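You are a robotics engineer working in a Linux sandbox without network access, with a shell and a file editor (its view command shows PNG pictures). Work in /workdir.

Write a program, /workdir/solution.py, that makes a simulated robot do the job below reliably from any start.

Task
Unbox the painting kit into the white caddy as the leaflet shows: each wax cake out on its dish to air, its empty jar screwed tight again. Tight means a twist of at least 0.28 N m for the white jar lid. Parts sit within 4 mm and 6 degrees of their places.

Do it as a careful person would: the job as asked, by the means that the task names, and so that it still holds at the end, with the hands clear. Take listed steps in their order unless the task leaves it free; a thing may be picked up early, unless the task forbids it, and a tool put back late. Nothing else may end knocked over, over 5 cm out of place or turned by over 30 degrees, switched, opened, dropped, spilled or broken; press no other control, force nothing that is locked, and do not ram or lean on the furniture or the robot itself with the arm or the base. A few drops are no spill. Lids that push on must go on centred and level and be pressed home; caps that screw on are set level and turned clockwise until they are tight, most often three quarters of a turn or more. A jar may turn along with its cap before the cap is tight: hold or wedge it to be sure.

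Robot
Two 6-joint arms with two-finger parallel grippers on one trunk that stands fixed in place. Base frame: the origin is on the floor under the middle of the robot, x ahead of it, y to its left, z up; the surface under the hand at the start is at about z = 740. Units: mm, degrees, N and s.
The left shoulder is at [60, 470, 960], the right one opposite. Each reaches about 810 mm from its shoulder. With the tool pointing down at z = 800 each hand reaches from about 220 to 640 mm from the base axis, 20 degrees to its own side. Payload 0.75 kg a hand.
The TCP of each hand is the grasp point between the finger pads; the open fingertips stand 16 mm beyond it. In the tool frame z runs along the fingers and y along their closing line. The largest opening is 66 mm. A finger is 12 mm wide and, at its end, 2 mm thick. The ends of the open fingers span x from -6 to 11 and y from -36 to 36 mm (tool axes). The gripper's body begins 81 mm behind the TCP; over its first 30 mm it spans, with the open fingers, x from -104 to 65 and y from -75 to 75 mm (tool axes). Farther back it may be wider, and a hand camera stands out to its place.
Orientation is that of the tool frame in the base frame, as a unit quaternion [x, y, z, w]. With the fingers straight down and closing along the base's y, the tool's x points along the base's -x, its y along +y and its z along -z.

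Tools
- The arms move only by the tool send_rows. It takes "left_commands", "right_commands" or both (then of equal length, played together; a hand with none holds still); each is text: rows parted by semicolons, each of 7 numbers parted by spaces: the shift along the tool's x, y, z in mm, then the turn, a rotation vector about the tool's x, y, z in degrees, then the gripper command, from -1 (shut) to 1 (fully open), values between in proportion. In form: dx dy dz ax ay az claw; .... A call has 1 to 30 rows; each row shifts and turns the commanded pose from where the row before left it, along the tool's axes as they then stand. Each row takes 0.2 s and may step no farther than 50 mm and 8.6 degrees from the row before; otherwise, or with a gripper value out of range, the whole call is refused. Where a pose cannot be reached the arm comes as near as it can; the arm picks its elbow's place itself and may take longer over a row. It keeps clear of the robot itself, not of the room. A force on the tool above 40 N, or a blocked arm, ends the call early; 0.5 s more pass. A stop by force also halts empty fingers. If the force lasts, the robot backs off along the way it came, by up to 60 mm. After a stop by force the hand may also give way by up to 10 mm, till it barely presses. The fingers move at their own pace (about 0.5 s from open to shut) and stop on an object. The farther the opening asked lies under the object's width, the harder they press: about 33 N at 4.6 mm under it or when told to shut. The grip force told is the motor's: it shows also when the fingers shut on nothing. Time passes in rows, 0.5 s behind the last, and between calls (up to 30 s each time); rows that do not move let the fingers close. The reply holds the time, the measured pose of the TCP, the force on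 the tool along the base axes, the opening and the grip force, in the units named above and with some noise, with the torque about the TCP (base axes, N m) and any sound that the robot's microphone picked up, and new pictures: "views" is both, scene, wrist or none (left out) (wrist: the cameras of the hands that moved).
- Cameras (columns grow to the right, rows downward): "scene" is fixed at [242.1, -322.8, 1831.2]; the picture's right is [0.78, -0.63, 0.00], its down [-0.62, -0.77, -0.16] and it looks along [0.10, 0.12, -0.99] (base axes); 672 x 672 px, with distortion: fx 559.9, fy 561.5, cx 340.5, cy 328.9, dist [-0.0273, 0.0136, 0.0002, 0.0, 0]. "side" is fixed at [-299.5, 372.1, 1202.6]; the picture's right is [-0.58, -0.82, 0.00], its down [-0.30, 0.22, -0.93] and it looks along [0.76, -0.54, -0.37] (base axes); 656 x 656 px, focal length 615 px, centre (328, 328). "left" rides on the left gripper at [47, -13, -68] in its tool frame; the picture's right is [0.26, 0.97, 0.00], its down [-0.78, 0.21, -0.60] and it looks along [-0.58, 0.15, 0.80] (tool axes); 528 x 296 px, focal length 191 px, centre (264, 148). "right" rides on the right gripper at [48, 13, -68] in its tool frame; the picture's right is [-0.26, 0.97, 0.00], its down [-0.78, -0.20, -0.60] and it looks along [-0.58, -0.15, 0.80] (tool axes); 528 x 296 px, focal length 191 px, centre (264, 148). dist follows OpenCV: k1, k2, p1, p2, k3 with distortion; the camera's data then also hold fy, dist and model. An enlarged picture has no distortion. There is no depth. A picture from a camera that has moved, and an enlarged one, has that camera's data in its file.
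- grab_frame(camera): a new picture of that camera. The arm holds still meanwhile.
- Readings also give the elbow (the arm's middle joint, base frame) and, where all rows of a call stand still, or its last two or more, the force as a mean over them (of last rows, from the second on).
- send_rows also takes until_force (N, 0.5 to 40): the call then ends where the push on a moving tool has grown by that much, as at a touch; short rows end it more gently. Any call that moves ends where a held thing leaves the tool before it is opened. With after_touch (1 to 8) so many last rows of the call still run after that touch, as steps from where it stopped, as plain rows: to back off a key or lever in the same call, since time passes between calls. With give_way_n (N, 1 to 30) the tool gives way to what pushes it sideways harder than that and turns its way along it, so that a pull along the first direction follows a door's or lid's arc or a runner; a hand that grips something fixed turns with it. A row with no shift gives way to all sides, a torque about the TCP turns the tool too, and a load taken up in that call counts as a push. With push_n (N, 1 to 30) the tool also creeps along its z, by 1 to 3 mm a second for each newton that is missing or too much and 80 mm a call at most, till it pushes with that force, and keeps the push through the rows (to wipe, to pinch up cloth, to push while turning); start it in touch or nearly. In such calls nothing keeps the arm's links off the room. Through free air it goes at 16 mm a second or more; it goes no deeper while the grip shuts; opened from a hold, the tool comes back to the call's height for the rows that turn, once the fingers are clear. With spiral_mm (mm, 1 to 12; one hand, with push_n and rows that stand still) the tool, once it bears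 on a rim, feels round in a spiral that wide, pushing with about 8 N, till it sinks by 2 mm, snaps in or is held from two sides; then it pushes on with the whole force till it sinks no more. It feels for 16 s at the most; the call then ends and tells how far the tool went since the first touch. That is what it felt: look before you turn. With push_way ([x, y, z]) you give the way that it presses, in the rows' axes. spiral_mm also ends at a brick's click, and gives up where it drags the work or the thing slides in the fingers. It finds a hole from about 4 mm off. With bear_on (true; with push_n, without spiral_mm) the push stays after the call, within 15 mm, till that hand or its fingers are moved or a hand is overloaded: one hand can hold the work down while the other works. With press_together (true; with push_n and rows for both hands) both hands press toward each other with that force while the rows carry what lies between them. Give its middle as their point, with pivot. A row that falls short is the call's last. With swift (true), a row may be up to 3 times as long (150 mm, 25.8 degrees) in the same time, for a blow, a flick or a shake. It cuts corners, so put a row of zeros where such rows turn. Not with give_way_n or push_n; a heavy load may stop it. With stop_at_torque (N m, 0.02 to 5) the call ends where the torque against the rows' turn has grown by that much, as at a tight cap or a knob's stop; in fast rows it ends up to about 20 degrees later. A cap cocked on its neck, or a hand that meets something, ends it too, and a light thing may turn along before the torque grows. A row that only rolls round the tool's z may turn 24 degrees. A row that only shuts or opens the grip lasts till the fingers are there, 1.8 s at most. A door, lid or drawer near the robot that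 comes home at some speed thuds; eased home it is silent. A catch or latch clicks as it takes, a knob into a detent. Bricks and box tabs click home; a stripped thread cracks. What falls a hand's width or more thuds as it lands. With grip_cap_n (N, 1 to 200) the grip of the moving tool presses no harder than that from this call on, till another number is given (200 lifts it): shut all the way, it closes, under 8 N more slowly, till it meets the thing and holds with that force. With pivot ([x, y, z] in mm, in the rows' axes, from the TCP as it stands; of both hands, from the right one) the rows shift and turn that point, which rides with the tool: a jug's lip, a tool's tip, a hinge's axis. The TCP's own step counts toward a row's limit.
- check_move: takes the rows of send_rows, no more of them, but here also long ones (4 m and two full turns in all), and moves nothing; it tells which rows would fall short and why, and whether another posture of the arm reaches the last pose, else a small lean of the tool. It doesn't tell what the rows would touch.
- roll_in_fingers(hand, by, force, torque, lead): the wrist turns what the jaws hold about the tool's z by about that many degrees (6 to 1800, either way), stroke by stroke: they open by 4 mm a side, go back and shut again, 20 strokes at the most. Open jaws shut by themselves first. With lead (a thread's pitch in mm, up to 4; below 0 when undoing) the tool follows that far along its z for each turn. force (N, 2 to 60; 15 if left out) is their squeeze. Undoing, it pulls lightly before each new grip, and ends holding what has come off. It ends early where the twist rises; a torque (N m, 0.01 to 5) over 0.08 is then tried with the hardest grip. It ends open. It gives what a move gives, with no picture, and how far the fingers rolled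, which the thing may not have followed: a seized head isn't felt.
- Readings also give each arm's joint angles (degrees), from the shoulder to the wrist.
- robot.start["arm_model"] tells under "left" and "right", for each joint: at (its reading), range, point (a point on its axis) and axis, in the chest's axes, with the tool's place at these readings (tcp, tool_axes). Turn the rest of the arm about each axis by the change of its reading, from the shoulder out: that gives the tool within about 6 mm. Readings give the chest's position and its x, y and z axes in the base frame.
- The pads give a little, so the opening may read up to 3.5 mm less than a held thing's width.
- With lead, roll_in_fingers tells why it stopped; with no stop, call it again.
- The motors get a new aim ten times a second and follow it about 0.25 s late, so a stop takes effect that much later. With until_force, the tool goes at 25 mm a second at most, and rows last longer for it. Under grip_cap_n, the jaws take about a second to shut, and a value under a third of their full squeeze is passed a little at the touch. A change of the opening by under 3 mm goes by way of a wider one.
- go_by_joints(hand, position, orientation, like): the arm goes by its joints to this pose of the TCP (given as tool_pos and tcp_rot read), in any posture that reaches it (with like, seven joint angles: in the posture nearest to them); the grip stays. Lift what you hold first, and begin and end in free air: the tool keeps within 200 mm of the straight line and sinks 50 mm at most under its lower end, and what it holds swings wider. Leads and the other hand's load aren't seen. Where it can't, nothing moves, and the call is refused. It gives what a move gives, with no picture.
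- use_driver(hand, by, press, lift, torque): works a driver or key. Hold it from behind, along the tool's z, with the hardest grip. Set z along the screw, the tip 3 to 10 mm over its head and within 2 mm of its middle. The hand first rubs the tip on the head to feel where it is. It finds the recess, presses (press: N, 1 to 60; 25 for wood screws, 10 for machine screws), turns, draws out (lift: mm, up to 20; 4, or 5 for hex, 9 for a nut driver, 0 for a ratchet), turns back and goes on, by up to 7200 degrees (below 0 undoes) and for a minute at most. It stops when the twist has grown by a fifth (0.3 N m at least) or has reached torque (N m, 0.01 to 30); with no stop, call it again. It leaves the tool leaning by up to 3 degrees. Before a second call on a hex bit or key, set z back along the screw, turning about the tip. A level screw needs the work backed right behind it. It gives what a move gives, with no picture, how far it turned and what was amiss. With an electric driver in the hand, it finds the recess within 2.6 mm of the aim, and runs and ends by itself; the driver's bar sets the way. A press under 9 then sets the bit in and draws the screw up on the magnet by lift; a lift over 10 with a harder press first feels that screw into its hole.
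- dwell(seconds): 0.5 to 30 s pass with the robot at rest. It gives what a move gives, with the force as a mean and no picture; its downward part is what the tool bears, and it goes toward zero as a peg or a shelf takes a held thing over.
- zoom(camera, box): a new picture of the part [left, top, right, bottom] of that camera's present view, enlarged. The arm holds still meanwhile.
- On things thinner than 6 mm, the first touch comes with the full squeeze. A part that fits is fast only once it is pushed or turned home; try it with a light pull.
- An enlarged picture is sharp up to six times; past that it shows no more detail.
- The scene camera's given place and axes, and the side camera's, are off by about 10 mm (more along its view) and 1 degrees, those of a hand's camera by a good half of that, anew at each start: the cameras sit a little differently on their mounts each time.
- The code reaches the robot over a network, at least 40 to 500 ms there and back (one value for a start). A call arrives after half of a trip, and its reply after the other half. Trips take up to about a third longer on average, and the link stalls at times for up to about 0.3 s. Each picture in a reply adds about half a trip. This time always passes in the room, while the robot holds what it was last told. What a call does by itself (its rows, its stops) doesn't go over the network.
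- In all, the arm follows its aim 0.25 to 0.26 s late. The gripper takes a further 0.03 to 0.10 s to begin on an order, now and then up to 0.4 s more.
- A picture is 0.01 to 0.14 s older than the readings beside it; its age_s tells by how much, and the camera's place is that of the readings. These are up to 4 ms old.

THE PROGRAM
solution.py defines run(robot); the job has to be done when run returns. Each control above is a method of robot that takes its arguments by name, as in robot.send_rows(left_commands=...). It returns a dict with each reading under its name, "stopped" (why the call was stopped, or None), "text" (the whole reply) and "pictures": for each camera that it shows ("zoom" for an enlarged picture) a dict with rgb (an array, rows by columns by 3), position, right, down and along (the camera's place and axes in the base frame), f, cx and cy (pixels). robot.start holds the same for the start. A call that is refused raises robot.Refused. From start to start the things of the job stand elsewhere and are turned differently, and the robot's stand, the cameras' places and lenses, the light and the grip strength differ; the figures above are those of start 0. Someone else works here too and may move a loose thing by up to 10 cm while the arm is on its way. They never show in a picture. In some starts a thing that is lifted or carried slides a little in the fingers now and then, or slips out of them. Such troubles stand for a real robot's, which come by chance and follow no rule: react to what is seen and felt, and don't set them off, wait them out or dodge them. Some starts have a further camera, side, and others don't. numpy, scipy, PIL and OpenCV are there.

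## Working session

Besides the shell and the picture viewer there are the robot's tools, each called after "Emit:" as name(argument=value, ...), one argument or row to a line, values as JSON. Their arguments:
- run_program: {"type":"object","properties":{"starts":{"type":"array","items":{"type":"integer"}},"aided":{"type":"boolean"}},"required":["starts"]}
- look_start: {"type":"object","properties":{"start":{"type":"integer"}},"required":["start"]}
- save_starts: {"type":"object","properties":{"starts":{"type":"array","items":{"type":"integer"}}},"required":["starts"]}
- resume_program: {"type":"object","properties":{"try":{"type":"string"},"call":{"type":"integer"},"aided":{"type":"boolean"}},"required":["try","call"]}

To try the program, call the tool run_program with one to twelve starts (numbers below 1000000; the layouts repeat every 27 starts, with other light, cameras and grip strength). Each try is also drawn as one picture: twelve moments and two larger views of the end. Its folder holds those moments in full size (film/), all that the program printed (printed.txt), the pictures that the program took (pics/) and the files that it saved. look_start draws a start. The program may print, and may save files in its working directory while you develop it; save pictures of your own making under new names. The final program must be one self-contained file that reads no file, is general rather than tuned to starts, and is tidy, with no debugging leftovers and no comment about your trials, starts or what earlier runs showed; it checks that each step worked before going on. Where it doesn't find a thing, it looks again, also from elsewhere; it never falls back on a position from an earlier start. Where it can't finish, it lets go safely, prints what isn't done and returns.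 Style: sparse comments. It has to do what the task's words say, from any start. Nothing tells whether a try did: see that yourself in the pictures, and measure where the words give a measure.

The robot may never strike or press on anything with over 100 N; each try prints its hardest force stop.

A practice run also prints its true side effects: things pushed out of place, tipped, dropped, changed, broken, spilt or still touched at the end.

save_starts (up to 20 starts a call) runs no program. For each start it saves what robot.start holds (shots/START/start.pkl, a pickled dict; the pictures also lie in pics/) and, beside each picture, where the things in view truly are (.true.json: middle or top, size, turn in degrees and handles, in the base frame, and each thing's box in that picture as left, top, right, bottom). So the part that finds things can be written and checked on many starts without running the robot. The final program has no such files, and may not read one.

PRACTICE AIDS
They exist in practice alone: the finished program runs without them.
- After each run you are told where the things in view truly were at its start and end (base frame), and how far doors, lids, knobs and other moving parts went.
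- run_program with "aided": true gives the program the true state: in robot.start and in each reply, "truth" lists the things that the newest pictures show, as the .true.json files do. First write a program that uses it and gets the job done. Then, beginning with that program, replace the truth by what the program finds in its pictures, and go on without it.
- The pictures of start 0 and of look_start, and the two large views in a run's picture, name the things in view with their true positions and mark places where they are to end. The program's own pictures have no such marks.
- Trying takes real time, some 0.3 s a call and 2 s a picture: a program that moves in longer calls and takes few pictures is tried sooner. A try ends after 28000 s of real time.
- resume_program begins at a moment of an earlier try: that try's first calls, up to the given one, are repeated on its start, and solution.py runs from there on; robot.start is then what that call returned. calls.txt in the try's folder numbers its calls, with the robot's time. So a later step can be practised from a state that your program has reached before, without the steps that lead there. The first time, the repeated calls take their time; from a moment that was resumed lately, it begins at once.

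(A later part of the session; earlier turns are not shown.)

```bash
cd /workdir && cat src/e_arm.py
```

```text
# ---------------------------------------------------------------- one arm: where it truly is, and how to move it

BASE, OFFSET, GIVE, STRETCH, PAD, MOUNT, LOCAL = (slice(a, b) for a, b in zip((0, 6, 12, 18, 20, 23, 29), (6, 12, 18, 20, 23, 29, 35)))
LOCAL_SPREAD = vec(0.7, 0.7, 0.7, 0.2, 0.2, 0.3)
MODEL_SPREAD = np.r_[14, 14, 3, 0.3, 0.3, 1.2, 1, 1, 1, 3, 2, 2, 0.01, 0.15, 0.3, 0.6, 0.8, 0.01, 0.7, 0.7, 0.6, 0.6, 0.6,
                     7, 7, 7, 0.6, 0.6, 0.6, LOCAL_SPREAD]
OPEN = 66.0
LEARNING = vec(0.5, 0.5, 0.3, 0.4, 0.3, 0.4)
LEAST_MOVE = vec(0.03, 0.12, 0.1, 0.08, 0.06, 0.15)
REVERSAL = vec(1.5, 3.5, 2.5)
TOUCH = 3.5


class Arm:
    """The readings come from the motors; a Kalman filter fed by the hand's camera turns them into true poses."""

    def __init__(self, rig, name):
        self.rig, self.name, self.side = rig, name, SIDE[name]
        self.x, self.P = np.zeros(len(MODEL_SPREAD)), np.diag(MODEL_SPREAD ** 2)
        self.q, self.opening, self.cap = None, OPEN, None
        self.read(rig.robot.start)
        self.aim, self.way = self.q.copy(), np.zeros(6)
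        self.lead = np.array([[-0.17, -1.8, -0.5, -0.15, -0.3, -0.15], [0.17, -0.4, -0.1, 0.15, 0.0, 0.15]])
        self.mount = self.told.inv() * View(rig.robot.start["pictures"][name]).told
        self.known, self.gain = False, 1.0
        self.load, self.hold, self.held_width, self.origin = None, None, 0.0, None

    def read(self, reply):
        key = self.name + "_"
        if key + "tool_pos" not in reply:
            return
        self.told = Pose(reply[key + "tool_pos"], Rotation.from_quat(reply[key + "tcp_rot"]).as_matrix())
        self.width, self.force = reply[key + "gripper_width"], np.array(reply[key + "ft_force"])
        self.torque = np.array(reply[key + "ft_torque"])
        q = np.delete(np.array(reply[key + "joint angles"], float), 2)
        J = jacobian(self.side, q)
        q = q + np.linalg.solve(J.T @ J + 0.5 * np.eye(6), J.T @ self.told.minus(chain(self.side, q)[0]))
        if self.q is not None:
            keep = np.exp(-norm(J @ (q - self.q) * vec(1, 1, 1, 3, 3, 3)) / 150 - 0.002)
            self.x[LOCAL] *= keep
            self.P[LOCAL] *= keep
            self.P[:, LOCAL] *= keep
            self.P[LOCAL, LOCAL] += np.diag(LOCAL_SPREAD ** 2) * (1 - keep ** 2)
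        self.q = q

    def true_pose(self, q, x=None):
        x = self.x if x is None else x
        tool = chain(self.side, q + x[OFFSET] + x[GIVE] * gravity_torques(self.side, q), x[STRETCH])[0] * Pose(x[PAD])
        pivot = Pose(shoulder(self.side))
        return (self.rig.from_base * pivot.nudged(x[BASE]) * pivot.inv() * tool).nudged(x[LOCAL])

    def camera_pose(self, x=None):
        x = self.x if x is None else x
        return self.true_pose(self.q, x) * self.mount.nudged(x[MOUNT])

    @property
    def pose(self):
        return self.true_pose(self.q)

    def joints_for(self, pose, near=None, exact=True):
        """Joint readings at which the tool truly has this pose, or None."""
        pivot = Pose(shoulder(self.side))
        to_arm = (self.rig.from_base * pivot.nudged(self.x[BASE]) * pivot.inv()).inv()
        q = inverse(self.side, to_arm * pose * Pose(-self.x[PAD]), None if near is None else near + self.x[OFFSET])
        if q is None:
            return None
        q = q - self.x[OFFSET]
        for _ in range(2 * exact):
            J = jacobian(self.side, q + self.x[OFFSET])
            miss = pose.minus(self.true_pose(q))
            q = q + np.linalg.solve(J.T @ J + 0.002 * np.eye(6), J.T @ np.r_[to_arm.R @ miss[:3], to_arm.R @ miss[3:]])
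        return q

    # -- seeing

    def picture(self, box=None):
        if box is None:
            pic = self.rig.call("grab_frame", camera=self.name)["pictures"][self.name]
        else:
            pic = self.rig.call("zoom", camera=self.name, box=[int(round(b)) for b in box])["pictures"]["zoom"]
        return self.place_view(View(pic, self.gain))

    def place_view(self, view):
        view.pose, view.tool, view.shade, view.caddy = self.camera_pose(), self.pose, 1.0, self.rig.site.poses["caddy"]
        view.hidden = finger_mask(view, view.tool, self.width)
        return view

    def camera_slopes(self):
        now = self.camera_pose()
        return np.stack([self.camera_pose(self.x + 0.01 * d).minus(now) / 0.01 for d in np.eye(len(self.x))], 1)

    def absorb(self, H, change, cov):
        """Updates the filter, given the change and the remaining covariance of the quantity H x."""
        before = H @ self.P @ H.T
        gain = self.P @ H.T @ np.linalg.inv(before)
        self.x = self.x + gain @ change
        self.P = self.P - gain @ (before - cov) @ gain.T
        return gain

    def fix(self, view):
        """Corrects the hand's pose by the fixed things in a fresh view; tells whether that worked."""
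        H = self.camera_slopes()
        spread = H @ self.P @ H.T
        site, fit = self.rig.site, None
        if self.known:
            doubt = np.sqrt(np.trace(spread[3:, 3:])) / 57 + np.sqrt(np.trace(spread[:3, :3])) / 120
            first = float(np.clip(1.5 * doubt * view.f, 3, 12))
            fit = site.fit_camera(view, spread, (first, 0.6 * first + 0.8, 2.5, 2))
        if fit is None or fit.share < 0.55:
            wide = site.search_camera(view, spread + np.diag(vec(3, 3, 3, 1, 1, 1) ** 2), 3.0 if self.known else 10.0)
            if wide and wide.share > 0.6 and wide.count > 150:
                fit = site.fit_camera(view, spread, (2.5, 2), wide.x)
        good = fit is not None and fit.share >= 0.55 and fit.count >= (25 if self.known else 150)
        if good:
            seen = view.pose.nudged(fit.x)
            gain = self.absorb(H, fit.x, fit.cov)
            self.x = self.x + gain @ seen.minus(self.camera_pose())
            self.known = True
        self.place_view(view)
        return good

    def look(self, box=None):
        view = self.picture(box)
        view.fixed = self.fix(view)
        return view

    def learn_mount(self, views):
        """Finds the camera's place on the hand from the fingertips; views are (view, opening)."""
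        mount = self.mount
        grid = np.arange(-19.5, 19.6, 1.5)
        shifts = np.stack(np.meshgrid(grid, grid, grid), -1).reshape(-1, 3)
        score = np.zeros(len(shifts))
        for view, width in views:
            view.hidden[:] = 0
            e = finger_edges(width, np.zeros(3), 12)[::3]
            light = cv2.GaussianBlur(np.clip(view.img.mean(2), 45, 110), (0, 0), 2)
            n, uv = image_normals(view, e, mount)[2], view.project(e.p[None] - shifts[:, None], mount)
            score += (view.sample(uv + 5 * n, light) - view.sample(uv - 5 * n, light)).sum(1)
        x = np.r_[shifts[score.argmax()], 0, 0, 0]
        spread = self.P[MOUNT, MOUNT]
        for length, reaches in ((12, (12, 8, 6, 4)), (26, (6, 4, 3, 2, 2))):
            edges = [finger_edges(width, mount.p + x[:3], length) for _, width in views]
            fit = fit_edges(lambda x: [(v, e, mount.nudged(x), True) for (v, _), e in zip(views, edges)], x, spread, reaches,
                            self.x[MOUNT], noise=2.0)
            x = fit.x
        if fit.share > 0.55:
            self.absorb(np.eye(len(self.x))[MOUNT], x - self.x[MOUNT], fit.cov)
        return fit.share > 0.55

    # -- moving

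    def rows(self, aims):
        """Rows that take the commanded pose through these joint angles."""
        rows, before = [], chain(self.side, self.aim)[0]
        for aim in aims:
            after = chain(self.side, aim)[0]
            step = before.inv() * after
            rows.append(" ".join("%.4f" % v for v in (*step.p, *rotvec(step.R), self.opening / 33 - 1)))
            before, self.aim = after, aim
        return {self.name + "_commands": ";".join(rows)}

    def leads(self, q):
        """How far a command must run ahead of each joint to turn it backward or forward."""
        return self.lead * vec(1, max(gravity_torques(self.side, q)[1], 2.0) / 7.5, 1, 1, 1, 1)

    def aims_along(self, path):
        """Commands for a path of joint angles, and the way that each joint turns last."""
        aims, before, lead, way = [], self.q, self.aim - self.q, np.zeros(6)
        for q in path:
            moves = np.abs(q - before) > 0.9 * LEAST_MOVE
            way = np.where(moves, np.sign(q - before), way)
            low, high = self.leads(q)
            lead = np.where(way > 0, high, np.where(way < 0, low, np.clip(lead, 0.8 * low + 0.2 * high, 0.2 * low + 0.8 * high)))
            aim, last = np.clip(q + lead, Q_LOW + 0.5, Q_HIGH - 0.5), aims[-1] if aims else self.aim
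            step = chain(self.side, aim)[0].minus(chain(self.side, last)[0])
            count = int(max(norm(step[:3]) / 46, norm(step[3:]) / 8.0)) + 1
            aims += [last + (aim - last) * (k + 1) / count for k in range(count)]
            before = np.where(moves, q, before)
        return aims, way

    def learn_leads(self, goal, way):
        for j in np.flatnonzero(way):
            self.lead[int(way[j] > 0), j] += LEARNING[j] * np.clip(goal[j] - self.q[j], -0.8, 0.8)
        self.lead = np.clip(self.lead, -3.5, 1.5)
        middle = self.lead.mean(0)
        self.lead = np.array([np.minimum(self.lead[0], middle), np.maximum(self.lead[1], middle)])

    def jump(self, q):
        """Goes to joint angles in one call, if the robot finds a way; unlike rows, this sets the wrist's branch."""
        aim, self.way = np.clip(q + self.leads(q).mean(0), Q_LOW + 0.5, Q_HIGH - 0.5), np.zeros(6)
        pose = chain(self.side, aim)[0]
        try:
            reply = self.rig.call("go_by_joints", hand=self.name, position=pose.p.tolist(), like=np.insert(aim, 2, 0).tolist(),
                                  orientation=Rotation.from_matrix(pose.R).as_quat().tolist())
        except self.rig.robot.Refused:
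            return False
        self.aim = self.q.copy() if reply["stopped"] else aim
        return not reply["stopped"]

    def anchor(self):
        """Sets the commanded pose to where the arm stands, after the robot has changed it by itself."""
        if not self.jump(self.q):
            self.aim = self.q.copy()

    def follow(self, path, free=True, **options):
        return self.rig.follow({self: path}, free, **options)

    def line(self, target, step=12.0, turn=4.0, start=None):
        """Joint angles along a straight line to a true pose."""
        q = self.q if start is None else start
        start = self.true_pose(q)
        gap = target.minus(start)
        path = []
        for share in eased(max(norm(gap[:3]) / step, norm(gap[3:]) / turn)):
            q = self.joints_for(start.toward(target, share), q)
            if q is None or (q < Q_LOW).any() or (q > Q_HIGH).any():
                raise Trouble("the %s arm cannot reach that far" % self.name)
            path.append(q)
        return path

    def move(self, target, step=12.0, **options):
        return self.follow(self.line(target, step), **options)

    def slopes(self, point):
        now = self.pose * Pose(point)
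        return np.stack([(self.true_pose(self.q + 0.01 * d) * Pose(point)).minus(now) / 0.01 for d in np.eye(6)], 1)

    def creep(self, point, step, spread):
        """One short row that nudges a point of the tool; the big joints are reversed only where that is worth their play."""
        weights = 1 / np.repeat(spread, (2, 1, 3))
        A, b = np.vstack([self.slopes(point) * weights[:, None], 0.3 * np.eye(6)]), np.r_[step * weights, np.zeros(6)]
        options = []
        for way in itertools.product((1, -1, 0), repeat=3):
            way = np.array(way)
            if (way != 0)[self.way[:3] != 0].all():
                fit = lsq_linear(A, b, (np.r_[np.where(way < 0, -9, -1e-6), -9, -9, -9], np.r_[np.where(way > 0, 9, 1e-6), 9, 9, 9]), "bvls")
                options.append((2 * fit.cost + REVERSAL @ (np.abs(way - self.way[:3]) / 2), len(options), fit.x, way))
        dq, way = min(options)[2:]
        way = np.r_[way, np.where(np.abs(dq[3:]) > 0.2, np.sign(dq[3:]), self.way[3:])]
        low, high = self.leads(self.q)
        taut = self.q + (low + high) / 2 + 0.375 * way * (high - low)
        aim, self.way = np.where((way != self.way) & (way * (taut - self.aim) > 0), taut, self.aim) + dq, way
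        return self.rig.send(self.rows([aim]), [self])

    def miss(self, target, point):
        return (target * Pose(point)).minus(self.pose * Pose(point))

    def settle(self, target, within=(0.6, 2.5, 1.0), point=(0, 0, 0), tries=6):
        """Trims the pose till a point of the tool is within tolerances sideways, in height and in angle."""
        for attempt in range(tries + 1):
            miss = self.miss(target, point)
            error = max(norm(miss[:2]) / within[0], abs(miss[2]) / within[1], norm(miss[3:]) / within[2])
            if error < 1 or attempt == tries:
                return error
            if norm(miss[:3]) > 6:
                self.move(target, 5)
            else:
                self.creep(point, 0.9 * miss, 0.6 * np.array(within))

    def ease_in(self, target, point, depth, play):
        """Lowers a point of the tool to a target that lies so deep in a hollow; tells whether it got there.

        It goes in short steps and steers all the while, so that a part that bears lightly on the rim slides in.
        """
        before, waits, stalls = NEVER, 0, 0
        for _ in range(45):
            miss, push = self.miss(target, point), self.force[2]
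            left, inside = -miss[2], -miss[2] < depth - 2.5
            held = push > TOUCH and before - left < 0.4
            stalls = stalls + held if before - left < 1 else 0
            if left < 0.9 or (held and left < min(3.0, depth / 2.5)):
                return True
            if stalls > (6 if inside else 3) or (held and push > (11 if inside else 7)):
                return False
            drop = 1.0 if held else min(left, 7.0 if inside else max(2.0, left - depth - 3))
            if depth - 0.5 < left < depth + 3.5 and norm(miss[:2]) > play and waits < 4:
                drop, waits = 0.2, waits + 1
            before = left
            if not self.creep(point, np.r_[np.clip(0.8 * miss[:2], -2.5, 2.5), -drop, 0.4 * miss[3:]], (0.4, 0.6 + drop / 8, 0.6)):
                return False
        return False

    def feel_in(self, way):
        """Lets the robot feel round for a hollow that lies this way."""
        tool_way = (self.pose.R.T @ way).round(4).tolist()
        self.rig.call("send_rows", **self.rows([self.aim]), push_n=3, spiral_mm=4, push_way=tool_way)
        self.anchor()

    def grip(self, opening, force=None):
        options = {} if force in (None, self.cap) else {"grip_cap_n": force}
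        self.opening, self.cap = float(np.clip(opening, 0, OPEN)), force or self.cap
        return self.rig.call("send_rows", **self.rows([self.aim]), **options)


def eased(steps):
    """Shares of a way of so many steps that starts and ends gently."""
    count = int(np.ceil(steps))
    if count < 2:
        return [1.0]
    t = (np.arange(count + 2) + 1.0) / (count + 2)
    return 0.35 * t + 0.65 * (3 - 2 * t) * t * t


class Rig:
    """The robot, its two arms, and the way from the base frame to the work frame."""

    def __init__(self, robot):
        self.robot, self.from_base, self.site, self.arms = robot, Pose(), Site(), {}
        self.arms = {name: Arm(self, name) for name in SIDE}

    def call(self, control, **arguments):
        reply = getattr(self.robot, control)(**arguments)
        for arm in self.arms.values():
            arm.read(reply)
        return reply

    def send(self, rows, arms, **options):
        reply = self.call("send_rows", **rows, **options)
        if reply["stopped"] or "out of reach" in reply["text"]:
            for arm in arms:
                arm.anchor()
            return False
        return True

    def follow(self, paths, free=True, **options):
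        """Moves arms through their paths of joint angles; tells whether they went all the way."""
        plans = {arm: arm.aims_along(path) for arm, path in paths.items()}
        count = max(len(aims) for aims, _ in plans.values())
        count += count > 6 and free
        for k in range(0, count, 30):
            rows = {}
            for arm, (aims, _) in plans.items():
                rows.update(arm.rows((aims + aims[-1:] * count)[k:min(k + 30, count)]))
            if not self.send(rows, paths, **options):
                return False
        for arm, (_, way) in plans.items():
            arm.way = np.where(way, way, arm.way)
            if free:
                arm.learn_leads(paths[arm][-1], way)
        return True
```

```bash
cd /workdir && cat src/k_handling.py src/m_job.py src/z_main.py
```

```text
# ---------------------------------------------------------------- picking up and setting down

class Replan(Trouble):
    """Things are not quite as the plan took them to be."""


def parked(arm):
    return inverse(arm.side, Pose((50, 200 * arm.side, 980), about_z(-90 * arm.side) @ DOWN))


def joint_line(arm, goal):
    return [arm.q + (goal - arm.q) * share for share in eased(np.abs(goal - arm.q).max() / 5)]


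class Handler:
    def __init__(self, rig, stock):
        self.rig, self.stock, self.planner, self.active = rig, stock, stock.planner, None

    def travel(self, arm, q):
        if q is None:
            raise Trouble("the %s arm cannot reach that far" % arm.name)
        path = self.planner.route(arm, q)
        straight = [k for k, p in enumerate(path[:-1]) if abs(p[4]) < 9]
        first, last = (straight[0], straight[-1] + 1) if straight else (len(path), len(path))
        legs = ((arm.follow, path[:first]), (lambda rest: arm.jump(rest[0]) or arm.follow(rest[:1]), path[last:]),
                (arm.follow, path[last + 1:]))
        if not all(go(leg) for go, leg in legs if leg):
            raise Trouble("the %s arm was stopped on its way" % arm.name)

    def park(self):
        if self.active:
            self.travel(self.active, parked(self.active))
            self.active = None

    def use(self, arm):
        if self.active is not arm:
            self.park()
            self.active = arm
        for attempt in range(3):
            if arm.known:
                return
            self.calibrate(arm, attempt)
        if not arm.known:
            raise Trouble("the %s hand's camera does not show the caddy" % arm.name)

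    def make_known(self, arm):
        if not arm.known:
            self.use(arm)

    def within_reach(self, arm, tool):
        """Joint angles for a tool pose, drawn toward the shoulder as far as need be."""
        inward = unit((self.rig.from_base(shoulder(arm.side)) - tool.p) * (1, 1, 0))
        return next(q for q in (arm.joints_for(tool.shifted(15 * k * inward)) for k in range(30)) if q is not None and q[2] > 45)

    def calibrate(self, arm, attempt):
        s = arm.side
        self.travel(arm, self.within_reach(arm, Pose((-70 + 20 * attempt, (60 + 25 * attempt) * s, 960), about_z(-30 * s) @ DOWN)))
        views = []
        for opening in (40, OPEN):
            arm.grip(opening)
            views.append((arm.picture((144, 70, 384, 204)), arm.width))
        if not arm.learn_mount(views):
            return
        view = self.stock.look(arm)
        if view.fixed:
            arm.gain = arm.gain * self.rig.site.colour_gain([view])
            self.travel(arm, self.within_reach(arm, Pose((-110, 120 * s, 890), about_z(-80 * s) @ about_y(10) @ DOWN)))
            self.stock.look(arm)

    def peer(self, arm, point):
        """A close view of a point, from the side of the arm's shoulder."""
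        self.use(arm)
        arm.opening = OPEN
        R = about_z(heading(self.rig.from_base(shoulder(arm.side)) - point)) @ about_y(26) @ DOWN
        self.travel(arm, self.within_reach(arm, Pose(vec(*point[:2], 770) - R @ (-11, 0, 160), R)))
        return self.stock.look(arm)

    def nearer_arm(self, point):
        return min(self.rig.arms.values(), key=lambda arm: norm(self.rig.from_base(shoulder(arm.side)) - point))

    def inspect(self, thing):
        """Takes a close look at a part and at what lies next to it."""
        view = self.peer(self.nearer_arm(thing.pose.p), thing.pose.p)
        self.examine(thing, view, 100)
        self.stock.review_neighbours(thing, view)

    def sweep(self, thing):
        """Searches the table with the hands' cameras."""
        for y, x in itertools.product((340, 170, 0, -170, -340), (-110, 110)):
            point = vec(x, y, BOARD)
            finder = self.stock.finder(self.peer(self.nearer_arm(point), point), point)
            found = finder.find(thing, ZONE[np.linalg.norm(ZONE - point, axis=1) < 175], 6)
            if found and found[0].quality > 0.62:
                return self.stock.note(thing, found[0])

    def move(self, arm, target, step=12.0):
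        if not arm.move(target, step):
            raise Trouble("the %s hand was stopped" % arm.name)

    def holds(self, arm, width):
        return max(width - 4.5, 0.4 * width) < arm.width < width + 3.5

    def pick(self, move):
        arm, thing, grip, tool = move.arm, move.thing, move.grip, move.pick.tool
        self.use(arm)
        arm.opening = move.pick.opening
        planned = thing.pose
        self.travel(arm, arm.joints_for(tool.shifted(way_in(tool) * hover_height(thing, planned, tool)), move.pick.q))
        for stage in range(2):
            self.examine(thing, self.stock.look(arm), 100 if stage == 0 else 10)
            if stage == 0 and self.stock.is_home(thing):
                thing.placed = True
                raise Replan("the %s is in its place already" % thing.name)
            if departure(thing, planned) > 3 + thing.surprises:
                thing.surprises += 1
                raise Replan("the %s is not where it was thought to be" % thing.name)
            tool = aligned(thing, thing.pose, grip.pose, tool)
            if stage == 0:
                over = tool.shifted(way_in(tool) * (hover_height(thing, planned, tool) - 21))
                self.move(arm, over)
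                arm.settle(over, (1.3, 3.0, 1.5), PAD_POINT, 3)
                self.move(arm, tool, 5)
            arm.settle(tool, (2.0, 2.0, 2.0) if stage == 0 else (1.1, 1.0, 1.5), PAD_POINT, 3)
        arm.grip(0, thing.squeeze)
        if not self.holds(arm, grip.width):
            arm.grip(move.pick.opening)
            raise Trouble("the fingers missed the %s" % thing.name)
        arm.load, arm.hold = thing, centred(thing, arm.pose.inv() * thing.pose, grip)
        arm.held_width, arm.origin, thing.placed = arm.width, thing.pose if thing.level else None, False
        thing.surprises = 0
        way = self.planner.lift_way(thing, self.planner.obstacles(thing))[0]
        self.move(arm, arm.pose.shifted(way * 30), 7)

    def examine(self, thing, view, reach):
        sighting = self.stock.seek(thing, view, reach)
        if sighting.quality < 0.45:
            thing.pose = None
            raise Trouble("the %s is not to be seen" % thing.name)
        self.stock.note(thing, sighting)

    def still_holds(self, arm):
        return arm.width > arm.held_width - np.clip(0.25 * arm.held_width, 1.0, 8.0)

    def check_hold(self, arm, margin=0.3):
        """Looks where the hand is, and how the part sits in it; a slide must fit better by the margin to be believed."""
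        thing = arm.load
        view = self.stock.look(arm)
        if not self.still_holds(arm):
            raise Trouble("the %s slipped out of the fingers" % thing.name)
        tool, around = view.tool, self.planner.obstacles(thing)
        pose = tool * arm.hold
        axes, pad = np.kron(np.eye(2), tool.R), Pose(tool(PAD_POINT))

        def fit(start, shift, lean):
            lever = np.eye(6)
            lever[:3, 3:] = np.radians(np.cross(np.eye(3), start.p - pad.p)).T
            spread = lever @ axes * vec(shift, 0.2, shift, 0.6 * lean + 0.2, lean, 0.6 * lean + 0.2)
            return Sighting(thing, view, around, start, without_spin(thing, start.R, spread @ spread.T), 2.0 + shift)

        best = fit(pose, 0.5, 0.35)
        slides = ([pose.shifted(-h * way_in(tool)) for h in (2.5, 5, 7.5)], 0.7, 0.5, margin / 3), \
                 ([pad.nudged(np.r_[0, 0, 0, a * tool.R[:, 1]]) * pad.inv() * pose for a in (-10, -5, 0, 5, 10)], 0.7, 3, margin * 0.7), \
                 ([pose.nudged(axes @ vec(x, 0, z, 0, a, 0)) for x, z, a in SLIDES], 3, 4, margin)
        for starts, shift, lean, need in slides:
            if best.share < 0.97 - need:
                other = max((fit(s, shift, lean) for s in starts), key=lambda s: s.evidence)
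                if other.share > best.share + need and other.evidence > best.evidence * (1 + need) + 2:
                    best = other
        if best.share > 0.4:
            arm.hold = tool.inv() * best.pose
        self.last_hold = best
        return view

    def place(self, move):
        arm, thing, goal = move.arm, move.thing, move.goal
        sink = thing.sink if move.final else 0.0
        down = -goal.R[2] * thing.depth(goal.R)

        def tool_at(height):
            return aligned(thing, goal.shifted(Z * height), arm.hold.inv(), move.drop.tool)

        self.travel(arm, arm.joints_for(tool_at(sink + 24), move.drop.q))
        view = self.check_hold(arm)
        if move.final and not self.stock.caddy_stands(view):
            raise Trouble("the caddy is not where it was")
        def has_sunk():
            return (arm.pose * arm.hold)(down)[2] - goal(down)[2] < (0.4 * sink if move.final else 8)

        for attempt in range(4):
            self.move(arm, tool_at(sink + 7), 7)
            self.check_hold(arm, 0.12 if attempt else 0.3)
            tips = min(tool_at(0)(finger_section(s, arm.width, 0))[:, 2].min() for s in (1, -1))
            last = max(0.3, goal(down)[2] + sink + 1.0 - tips)
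            way_down = tool_at(last), arm.hold(down), sink - last, thing.play if move.final else 2.0
            done = arm.ease_in(*way_down) or has_sunk()
            if not done and sink > 4 and (attempt or thing.half < 50) and self.still_holds(arm):
                arm.feel_in(-Z)
                done = arm.ease_in(*way_down) or has_sunk()
            if not self.still_holds(arm):
                raise Trouble("the %s slipped out of the fingers" % thing.name)
            if done:
                break
            self.move(arm, tool_at(sink + 14), 7)
        else:
            raise Trouble("the %s does not go into its place" % thing.name)
        self.release(arm, move.drop.opening, goal)
        sighting = self.stock.seek(thing, self.stock.look(arm), 40)
        if sighting.quality > (0.6 if sink > 20 else 0.4):
            self.stock.note(thing, sighting)
        elif sink < 20:
            thing.pose = None
            raise Trouble("the %s is not where it was put" % thing.name)
        thing.placed = self.stock.is_home(thing)

    def release(self, arm, opening, pose):
        thing = arm.load
        arm.grip(opening)
        arm.load, thing.pose, thing.level = None, aligned(thing, pose, Pose(), arm.pose * arm.hold), True
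        self.move(arm, arm.pose.shifted(way_in(arm.pose) * hover_height(thing, pose, arm.pose)), 8)

    def report(self, trouble):
        print("Trying again:", trouble)

    @contextlib.contextmanager
    def regardless(self):
        try:
            yield
        except Trouble as trouble:
            self.report(trouble)

    def rise(self, arm, height):
        for step in (height, height / 3):
            try:
                return arm.move(arm.pose.shifted(way_in(arm.pose) * step), 8)
            except Trouble:
                continue

    def set_down(self, arm):
        """Puts what the hand holds back where it came from, or else on a free spot."""
        thing = arm.load
        obstacles, grip = self.planner.obstacles(thing), Grip(Z, 0, 0, arm.width + 1)
        grip.pose = arm.hold.inv()
        spots = [s for lean in thing.leans[:1] + thing.lying for s in self.planner.free_spots(thing, obstacles, lean, True)]
        if arm.origin and self.planner.room_round(thing, arm.origin, self.planner.bodies(thing)) > 5:
            spots.append(arm.origin)
        stops = [(self.planner.stop(arm, thing, spot, grip, obstacles, 60), spot) for spot in spots]
        stops = [(stop.cost + 10 * (spot is not arm.origin), k, stop, spot) for k, (stop, spot) in enumerate(stops) if stop]
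        if not stops:
            raise Trouble("there is no room to set the %s down" % thing.name)
        stop, spot = min(stops)[2:]
        self.place(Transfer(thing, arm, grip, stop, spot, stop, False))

    def back_off(self):
        """Leaves the working hand empty and clear of things."""
        arm = self.active
        for attempt in range(3):
            if arm is None or arm.load is None or not self.still_holds(arm):
                break
            with self.regardless():
                if arm.pose.p[2] < 850:
                    self.rise(arm, 30)
                return self.set_down(arm)
        if arm is not None:
            if arm.load is not None and self.still_holds(arm):
                self.lower_till_touch(arm)
            if arm.load is not None:
                arm.load.pose, arm.load = None, None
            if arm.opening < arm.width + 1:
                arm.grip(arm.width + 10)
            self.rise(arm, 35)

    def lower_till_touch(self, arm):
        """Brings what the hand holds down on the board in front of the caddy."""
        part = arm.pose * arm.hold
        spot = self.rig.site.poses["caddy"]((-137, np.clip(part.p[1], -120, 120), max(part.p[2], 860)))
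        with self.regardless():
            self.travel(arm, arm.joints_for(arm.pose.shifted(spot - part.p), arm.q))
        drop = (arm.pose * arm.hold)(arm.load.solids.skin(10))[:, 2].min() - BOARD
        with self.regardless():
            arm.move(arm.pose.shifted(-Z * drop), 5, free=False, until_force=6)

    def transfer(self, move):
        if isinstance(move.thing, Jar) and not move.thing.tight and move.grip.tilt < 60:
            return Screwing(self, move).run()
        self.pick(move)
        self.place(move)


PAD_POINT = (PAD_X, 0, TIP - 5)
SLIDES = [(x, z, a) for x, z in ((0, 0), (5, 0), (-5, 0), (0, 5), (0, -4)) for a in (0, 12, -12)]


def departure(thing, planned):
    """How far a part has shifted or turned from where the plan had it, in millimetres and degrees alike."""
    turn = angle(thing.pose.R[:, 0], planned.R[:, 0]) if thing.period else 0.0
    return max(norm(thing.pose.p - planned.p), 0.75 * angle(thing.pose.R[:, 2], planned.R[:, 2]), 0.75 * min(turn, 180 - turn))


def centred(thing, hold, grip):
    """A part's pose in the tool frame once the fingers have squared it up."""
    meant = aligned(thing, Pose(), grip.pose, hold.inv()).inv()
    turn = swing(hold.R @ meant.R[1], Y)
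    return Pose((hold.p[0], meant.p[1], hold.p[2]), turn @ hold.R)


# ---------------------------------------------------------------- the job

class Job:
    def __init__(self, robot):
        self.rig = Rig(robot)
        self.stock = Inventory(self.rig)
        self.hands = Handler(self.rig, self.stock)

    def begin(self):
        arms = self.rig.arms.values()
        for arm in arms:
            arm.anchor()
        if not any(self.rig.follow({arm: joint_line(arm, parked(arm)) for arm in arms}) for _ in range(2)):
            raise Trouble("the arms could not clear the view")
        if not any(self.stock.overhead.locate() for _ in range(3)):
            raise Trouble("the caddy is not to be seen")
        self.stock.survey()
        self.rig.from_base = self.stock.overhead.base_frame()

    def survey(self):
        self.hands.park()
        self.stock.survey()

    def attempt(self, step, *arguments):
        """Runs a step; if it fails, frees the hands and looks at everything afresh."""
        try:
            step(*arguments)
            return True
        except Replan as trouble:
            self.hands.report(trouble)
            return True
        except (Trouble, self.rig.robot.Refused) as trouble:
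            self.hands.report(trouble)
            self.hands.back_off()
            self.survey()
            return False

    def advance(self, thing):
        move = self.stock.planner.next_transfer(thing)
        if move is None:
            self.hands.inspect(thing)
            move = self.stock.planner.next_transfer(thing)
        if move is None:
            raise Trouble("there is no way to take the %s to its place" % thing.name)
        self.hands.transfer(move)

    def set_aside(self, thing):
        move = self.stock.planner.aside(thing, thing.pose.p) or self.stock.planner.next_transfer(thing)
        if move is None:
            raise Trouble("there is no way to lift the %s" % thing.name)
        self.hands.transfer(move)

    def find(self, thing):
        """Looks for a missing part from above, from close by, and, if it is a cake, in the jars and under the trays."""
        self.survey()
        if thing.pose is None:
            self.attempt(self.hands.sweep, thing)
        for cover in [t for t in self.stock.things if isinstance(t, (Jar, Tray)) and isinstance(thing, Cake)]:
            for _ in range(3):
                unchecked = not cover.tight if isinstance(cover, Jar) else not cover.level
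                if thing.pose is None and cover.pose is not None and unchecked and self.attempt(self.set_aside, cover):
                    self.survey()

    def put_away(self, thing):
        failures = 0
        for _ in range(12):
            if thing.pose is None:
                self.find(thing)
            if thing.placed or thing.pose is None or failures > 3:
                return
            failures += not self.attempt(self.advance, thing)

    def run(self):
        self.begin()
        for _ in range(3):
            for thing in self.stock.things:
                self.put_away(thing)
            self.survey()
            if all(thing.placed for thing in self.stock.things):
                return

    def let_go(self):
        for step in (self.hands.back_off, self.hands.park):
            try:
                step()
            except (Trouble, self.rig.robot.Refused) as trouble:
                print("Could not clear the hand:", trouble)


def run(robot):
    job = Job(robot)
    try:
        job.run()
    except (Trouble, Defeat, robot.Refused) as trouble:
        print("Giving up:", trouble)
    finally:
        job.let_go()
    left = [thing.name for thing in job.stock.things if not thing.placed]
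    print("Not done: " + ", ".join(left) if left else "All parts are in the caddy, and both lids are tight.")
```

```bash
cd /workdir && cat src/l_jars.py
```

```text
# ---------------------------------------------------------------- the jars' lids

TIGHT = 0.39
PITCH = 3.0
ON_GLASS = Pose((-PAD_X, 0, -TIP - 3.5))
AXIS_POINT = ON_GLASS.inv().p


class Defeat(Exception):
    """The job cannot be finished."""


class Screwing:
    """One hand holds a jar by its lid, while the other takes the glass from below and turns it."""

    def __init__(self, hands, move):
        self.hands, self.move, self.stock, self.rig = hands, move, hands.stock, hands.rig
        self.jar, self.holder = move.thing, move.arm
        self.turner = next(arm for arm in self.rig.arms.values() if arm is not self.holder)

    def run(self):
        self.hands.make_known(self.turner)
        self.hands.pick(self.move)
        self.holder.grip(0, 200)
        self.holder.held_width = self.holder.width
        try:
            cake = self.cake_inside(self.meet())
            if cake:
                self.empty(cake)
            self.tighten()
        finally:
            self.withdraw()
        self.jar.tight = True
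        if cake:
            self.hands.set_down(self.holder)
        else:
            self.hands.place(self.move)

    def fits(self, arm, q):
        return q is not None and (q > Q_LOW + 8).all() and (q < Q_HIGH - 8).all() and abs(q[4]) > 18 and clear_of_stand(arm.side, q)

    def postures(self):
        """Poses and joint angles at which the hands face each other, their fingers in line and the jar's mouth raised."""
        options = []
        for x, y, z, turn, spin in itertools.product((-137, -60), (0, 70), (1070, 1110), (-25, 0, 25), range(0, 360, 15)):
            middle = self.rig.site.poses["caddy"]((x, self.rig.from_base.p[1] + y * self.holder.side, z))
            pose = Pose(middle, about_z(90 * self.holder.side + turn) @ about_y(62) @ about_z(spin))
            lid = pose * self.holder.hold.inv()
            for flip in (0, 180):
                glass = aligned(self.jar, pose, ON_GLASS, lid * Pose(R=about_z(flip)))
                stops = (self.holder, lid), (self.turner, glass), (self.turner, glass * Pose(-Z * 80))
                qs = [arm.joints_for(tool, exact=False) for arm, tool in stops]
                if all(self.fits(arm, q) for (arm, _), q in zip(stops, qs)):
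                    options.append((wrist_strain(qs[0]) + wrist_strain(qs[1]), len(options), lid, glass, qs[:2]))
        if not options:
            raise Trouble("the hands cannot meet at the jar")
        return min(options)[2:]

    def glass(self, back=0.0, like=None):
        """The turning hand's pose on the glass, or so far behind it."""
        return aligned(self.jar, self.holder.pose * self.holder.hold, Pose(-Z * back) * ON_GLASS, like or self.turner.pose)

    def meet(self):
        """Brings the hands together, and gives a view of the jar from below."""
        hands, holder, turner = self.hands, self.holder, self.turner
        lid, glass, (q_lid, q_glass) = self.postures()
        hands.travel(holder, holder.joints_for(lid, q_lid))
        hands.check_hold(holder, 0.4)
        turner.opening = 56
        hands.travel(turner, turner.joints_for(self.glass(80, glass), q_glass))
        hands.move(turner, self.glass(30, glass))
        return turner.picture()

    def cake_inside(self, view):
        """The missing cake that shows through the glass, if any."""
        uv = view.project((self.holder.pose * self.holder.hold)(np.mgrid[-9:10:3, -9:10:3, -8:-7].reshape(3, -1).T))
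        shares = {view.sample(uv, view.tint(t)).mean(): t for t in self.stock.things if isinstance(t, Cake) and t.pose is None}
        return shares[max(shares)] if shares and max(shares) > 0.35 else None

    def take_glass(self, force):
        turner = self.turner
        if turner.opening > 0:
            if norm(self.glass().p - turner.pose.p) > 12:
                turner.settle(self.glass(22), (1.5, 2.0, 2.0), AXIS_POINT, 3)
                self.hands.move(turner, self.glass(), 5)
            turner.settle(self.glass(), (1.1, 1.2, 1.5), AXIS_POINT, 4)
        turner.grip(0, force)
        if not 34.5 < turner.width < 40.5 or not self.hands.still_holds(self.holder):
            raise Trouble("the second hand missed the jar")

    def twist(self):
        """The torque between the hands, as the mean of what both arms read."""
        return (self.holder.torque - self.turner.torque) @ self.turner.told.R[:, 2] / 2

    def roll(self, by, step, pitch=0.0, start=None, **options):
        """Turns the hand about the jar's axis; tells whether it went all the way."""
        turner, path, q = self.turner, [], self.turner.q
        start = (start or turner.pose) * ON_GLASS.inv()
        for turn in np.linspace(0, by, int(abs(by) / step) + 2)[1:]:
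            q = turner.joints_for(start * Pose(Z * pitch * turn / 360, about_z(turn)) * ON_GLASS, q)
            path.append(q)
        return turner.follow(path, False, **options)

    def room(self, way):
        """How many degrees the turning hand can still roll this way."""
        return 162 + way * self.turner.side * self.turner.q[5]

    def regrip(self, way, force):
        """Lets go of the glass, rolls back as far as the wrist goes, and takes hold again."""
        self.turner.grip(50)
        self.roll(-way * self.room(-way), 7.5, start=self.glass(3))
        self.take_glass(force)

    def strain(self):
        """Twists in small steps; tells whether the twist reached its mark before the glass had turned much."""
        turner, first, readings = self.turner, self.turner.q[5], [0.0]
        while abs(turner.q[5] - first) < 14 and len(readings) < 30:
            step = 0.0 if readings[-1] > TIGHT else float(np.clip(8 * (TIGHT - readings[-1]), 0.7, 2.0))
            self.rig.send(turner.rows([turner.aim - np.eye(6)[5] * turner.side * step]), [turner])
            readings.append(self.twist())
            if min(readings[-2:]) > TIGHT - 0.04 and np.mean(readings[-2:]) > TIGHT:
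                return turner.width > 34.5
        return False

    def tighten(self):
        for _ in range(9):
            if self.room(1) < 30:
                self.regrip(1, 200)
            else:
                self.take_glass(200)
            if self.strain():
                return
            if self.twist() < 0.2:
                self.turner.grip(0, 12)
                self.roll(self.room(1), 4, PITCH, stop_at_torque=0.15)
            self.turner.grip(48)
        raise Trouble("the lid does not get tight")

    def gap(self):
        """How far the glass has been drawn from the lid."""
        return -((self.holder.pose * self.holder.hold).inv() * self.turner.pose)(AXIS_POINT)[2]

    def comes_off(self):
        """Pulls lightly at the glass; if the thread holds, the hand goes back."""
        turner, before, pose = self.turner, self.gap(), self.turner.pose
        turner.move(pose * Pose(-Z * 12), 3, free=False)
        if self.gap() > before + 6:
            return True
        turner.move(pose, 3, free=False)
        return False

    def unscrew(self):
        """Takes the glass off the lid; gives both arms' joint angles as they were when it came off."""
        turner = self.turner
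        self.roll(self.room(1), 7.5)
        self.take_glass(200)
        for _ in range(5):
            self.roll(-20, 2.0)
            self.roll(-self.room(-1), 7, PITCH)
            if turner.width < 34.5:
                raise Trouble("the jar does not open")
            joints = self.holder.q, turner.q
            if self.comes_off():
                return joints
            self.regrip(-1, 200)
        raise Trouble("the jar does not open")

    def pouring(self, spot, turn, spin, obstacles):
        """The cost and the joint angles of tipping the glass over a spot, as low as the hand allows."""
        turner, path, heights = self.turner, [self.turner.q], []
        shape = np.vstack([hand_shape(turner.side, 38)[0][::4], ON_GLASS.inv()(cylinder(20, -15, 13).skin(10))])
        way = about_z(heading(spot - self.rig.from_base(shoulder(turner.side))) + turn)
        for pitch in np.linspace(80, 145, 12):
            R = way @ about_y(pitch) @ about_z(spin)
            tool = Pose(spot - R @ (AXIS_POINT + Z * 12), R)
            points = tool(shape)
            height = spot[2] + 9 - points[:, 2].min()
            while obstacles.distance(points + Z * height).min() < 8:
                height += 5
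            q = turner.joints_for(tool.shifted(Z * height), path[-1] * (1, 1, 1, 1, 1, bool(heights)), False)
            if not self.fits(turner, q):
                return NEVER, None
            path.append(q)
            heights.append(height)
        if min(turner.true_pose(q).R[2, 2] for q in np.linspace(*path[:2], 9)) < 0.12:
            return NEVER, None
        return np.mean(heights[4:]) / 6 + np.mean([wrist_strain(q) for q in path]), path[1:]

    def way_to_pour(self):
        planner, cake = self.stock.planner, self.stock.things[0]
        obstacles = planner.obstacles(self.jar)
        spots = planner.free_spots(cake, obstacles, 0, True, 22)
        ways = [self.pouring(s.p - Z * cake.half, turn, spin, obstacles.near(s.p, 300))
                for s in spots for turn in (-50, -25, 25, 50) for spin in (0, 90, -90)]
        cost, path = min(ways, key=lambda w: w[0], default=(NEVER, None))
        if cost == NEVER:
            raise Trouble("there is no room to empty the jar")
        return path

    def pour(self, path):
        self.hands.travel(self.turner, path[0])
        self.turner.follow([q for a, b in zip(path, path[1:]) for q in np.linspace(a, b, 3)[1:]] + path[-1:] * 5, False)

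    def empty(self, cake):
        """Opens the jar, tips the cake out at a free spot, and sets the glass back on its lid."""
        hands, holder, turner = self.hands, self.holder, self.turner
        path = self.way_to_pour()
        q_lid, q_glass = self.unscrew()
        axis, self.jar.pose = turner.pose.R[:, 2], None
        with hands.regardless():
            hands.move(turner, turner.pose.shifted(-35 * axis), 6)
            hands.move(holder, holder.pose.shifted(60 * axis))
            hands.travel(holder, parked(holder))
            for _ in range(2):
                if cake.pose is None:
                    self.pour(path)
                    hands.rise(turner, 70)
                    hands.travel(turner, parked(turner))
                    self.stock.survey()
        for _ in range(6):
            with hands.regardless():
                return self.close(q_lid, q_glass)
        self.abandon()

    def engage(self, seat):
        """Guides the glass into its lid; seat is the turning hand's pose there, in the other hand's frame."""
        turner, point, before, stalls = self.turner, AXIS_POINT + Z * 12, NEVER, 0
        for _ in range(22):
            miss, axis = turner.miss(self.holder.pose * seat, point), turner.pose.R[:, 2]
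            left = miss[:3] @ axis
            if left < 0.7:
                return
            off = miss[:3] - left * axis
            advance = min(left + 0.5, 2.0) if norm(off) < 1.0 or not 6 < left < 9 else 0.2
            stalls, before = stalls + (advance > 1) if before - left < 0.4 else 0, left
            if stalls > 2:
                break
            turner.creep(point, np.r_[0.8 * off + advance * axis, 0.4 * miss[3:]], (0.45, 0.45, 0.6))
        turner.feel_in(axis)

    def close(self, q_lid, q_glass):
        """Sets the glass on its lid, and turns it till the thread holds."""
        hands, holder, turner = self.hands, self.holder, self.turner
        if norm(holder.q - q_lid) > 10:
            hands.travel(holder, q_lid)
        seat = holder.true_pose(q_lid).inv() * turner.true_pose(q_glass)
        if norm(turner.q[:5] - q_glass[:5]) > 15:
            hands.travel(turner, turner.joints_for(holder.pose * seat * Pose(-Z * 70), q_glass))
        hands.move(turner, holder.pose * seat * Pose(-Z * 15), 6)
        self.engage(seat)
        self.roll(self.room(1), 5, PITCH, turner.pose * Pose(Z * 3.5), stop_at_torque=0.25)
        if self.comes_off():
            self.roll(-self.room(-1), 7.5, start=turner.pose * Pose(-Z * 5))
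            raise Trouble("the lid's thread did not catch")

    def abandon(self):
        """Lays the glass down, and leaves the other hand to do the same with the lid."""
        hands, holder, turner = self.hands, self.holder, self.turner
        holder.hold = holder.hold * Pose(Z * 19)
        hands.move(turner, turner.pose * Pose(-Z * 35), 6)
        hands.travel(holder, parked(holder))
        self.pour(self.way_to_pour())
        turner.grip(56)
        raise Defeat("the jar cannot be closed again")

    def withdraw(self):
        turner = self.turner
        if norm(turner.q - parked(turner)) > 10:
            turner.grip(56)
            self.hands.move(turner, turner.pose * Pose(-Z * 75))
            self.hands.travel(turner, parked(turner))


def wrist_strain(q):
    return norm(q[3:] / (60, 70, 110)) ** 2
```

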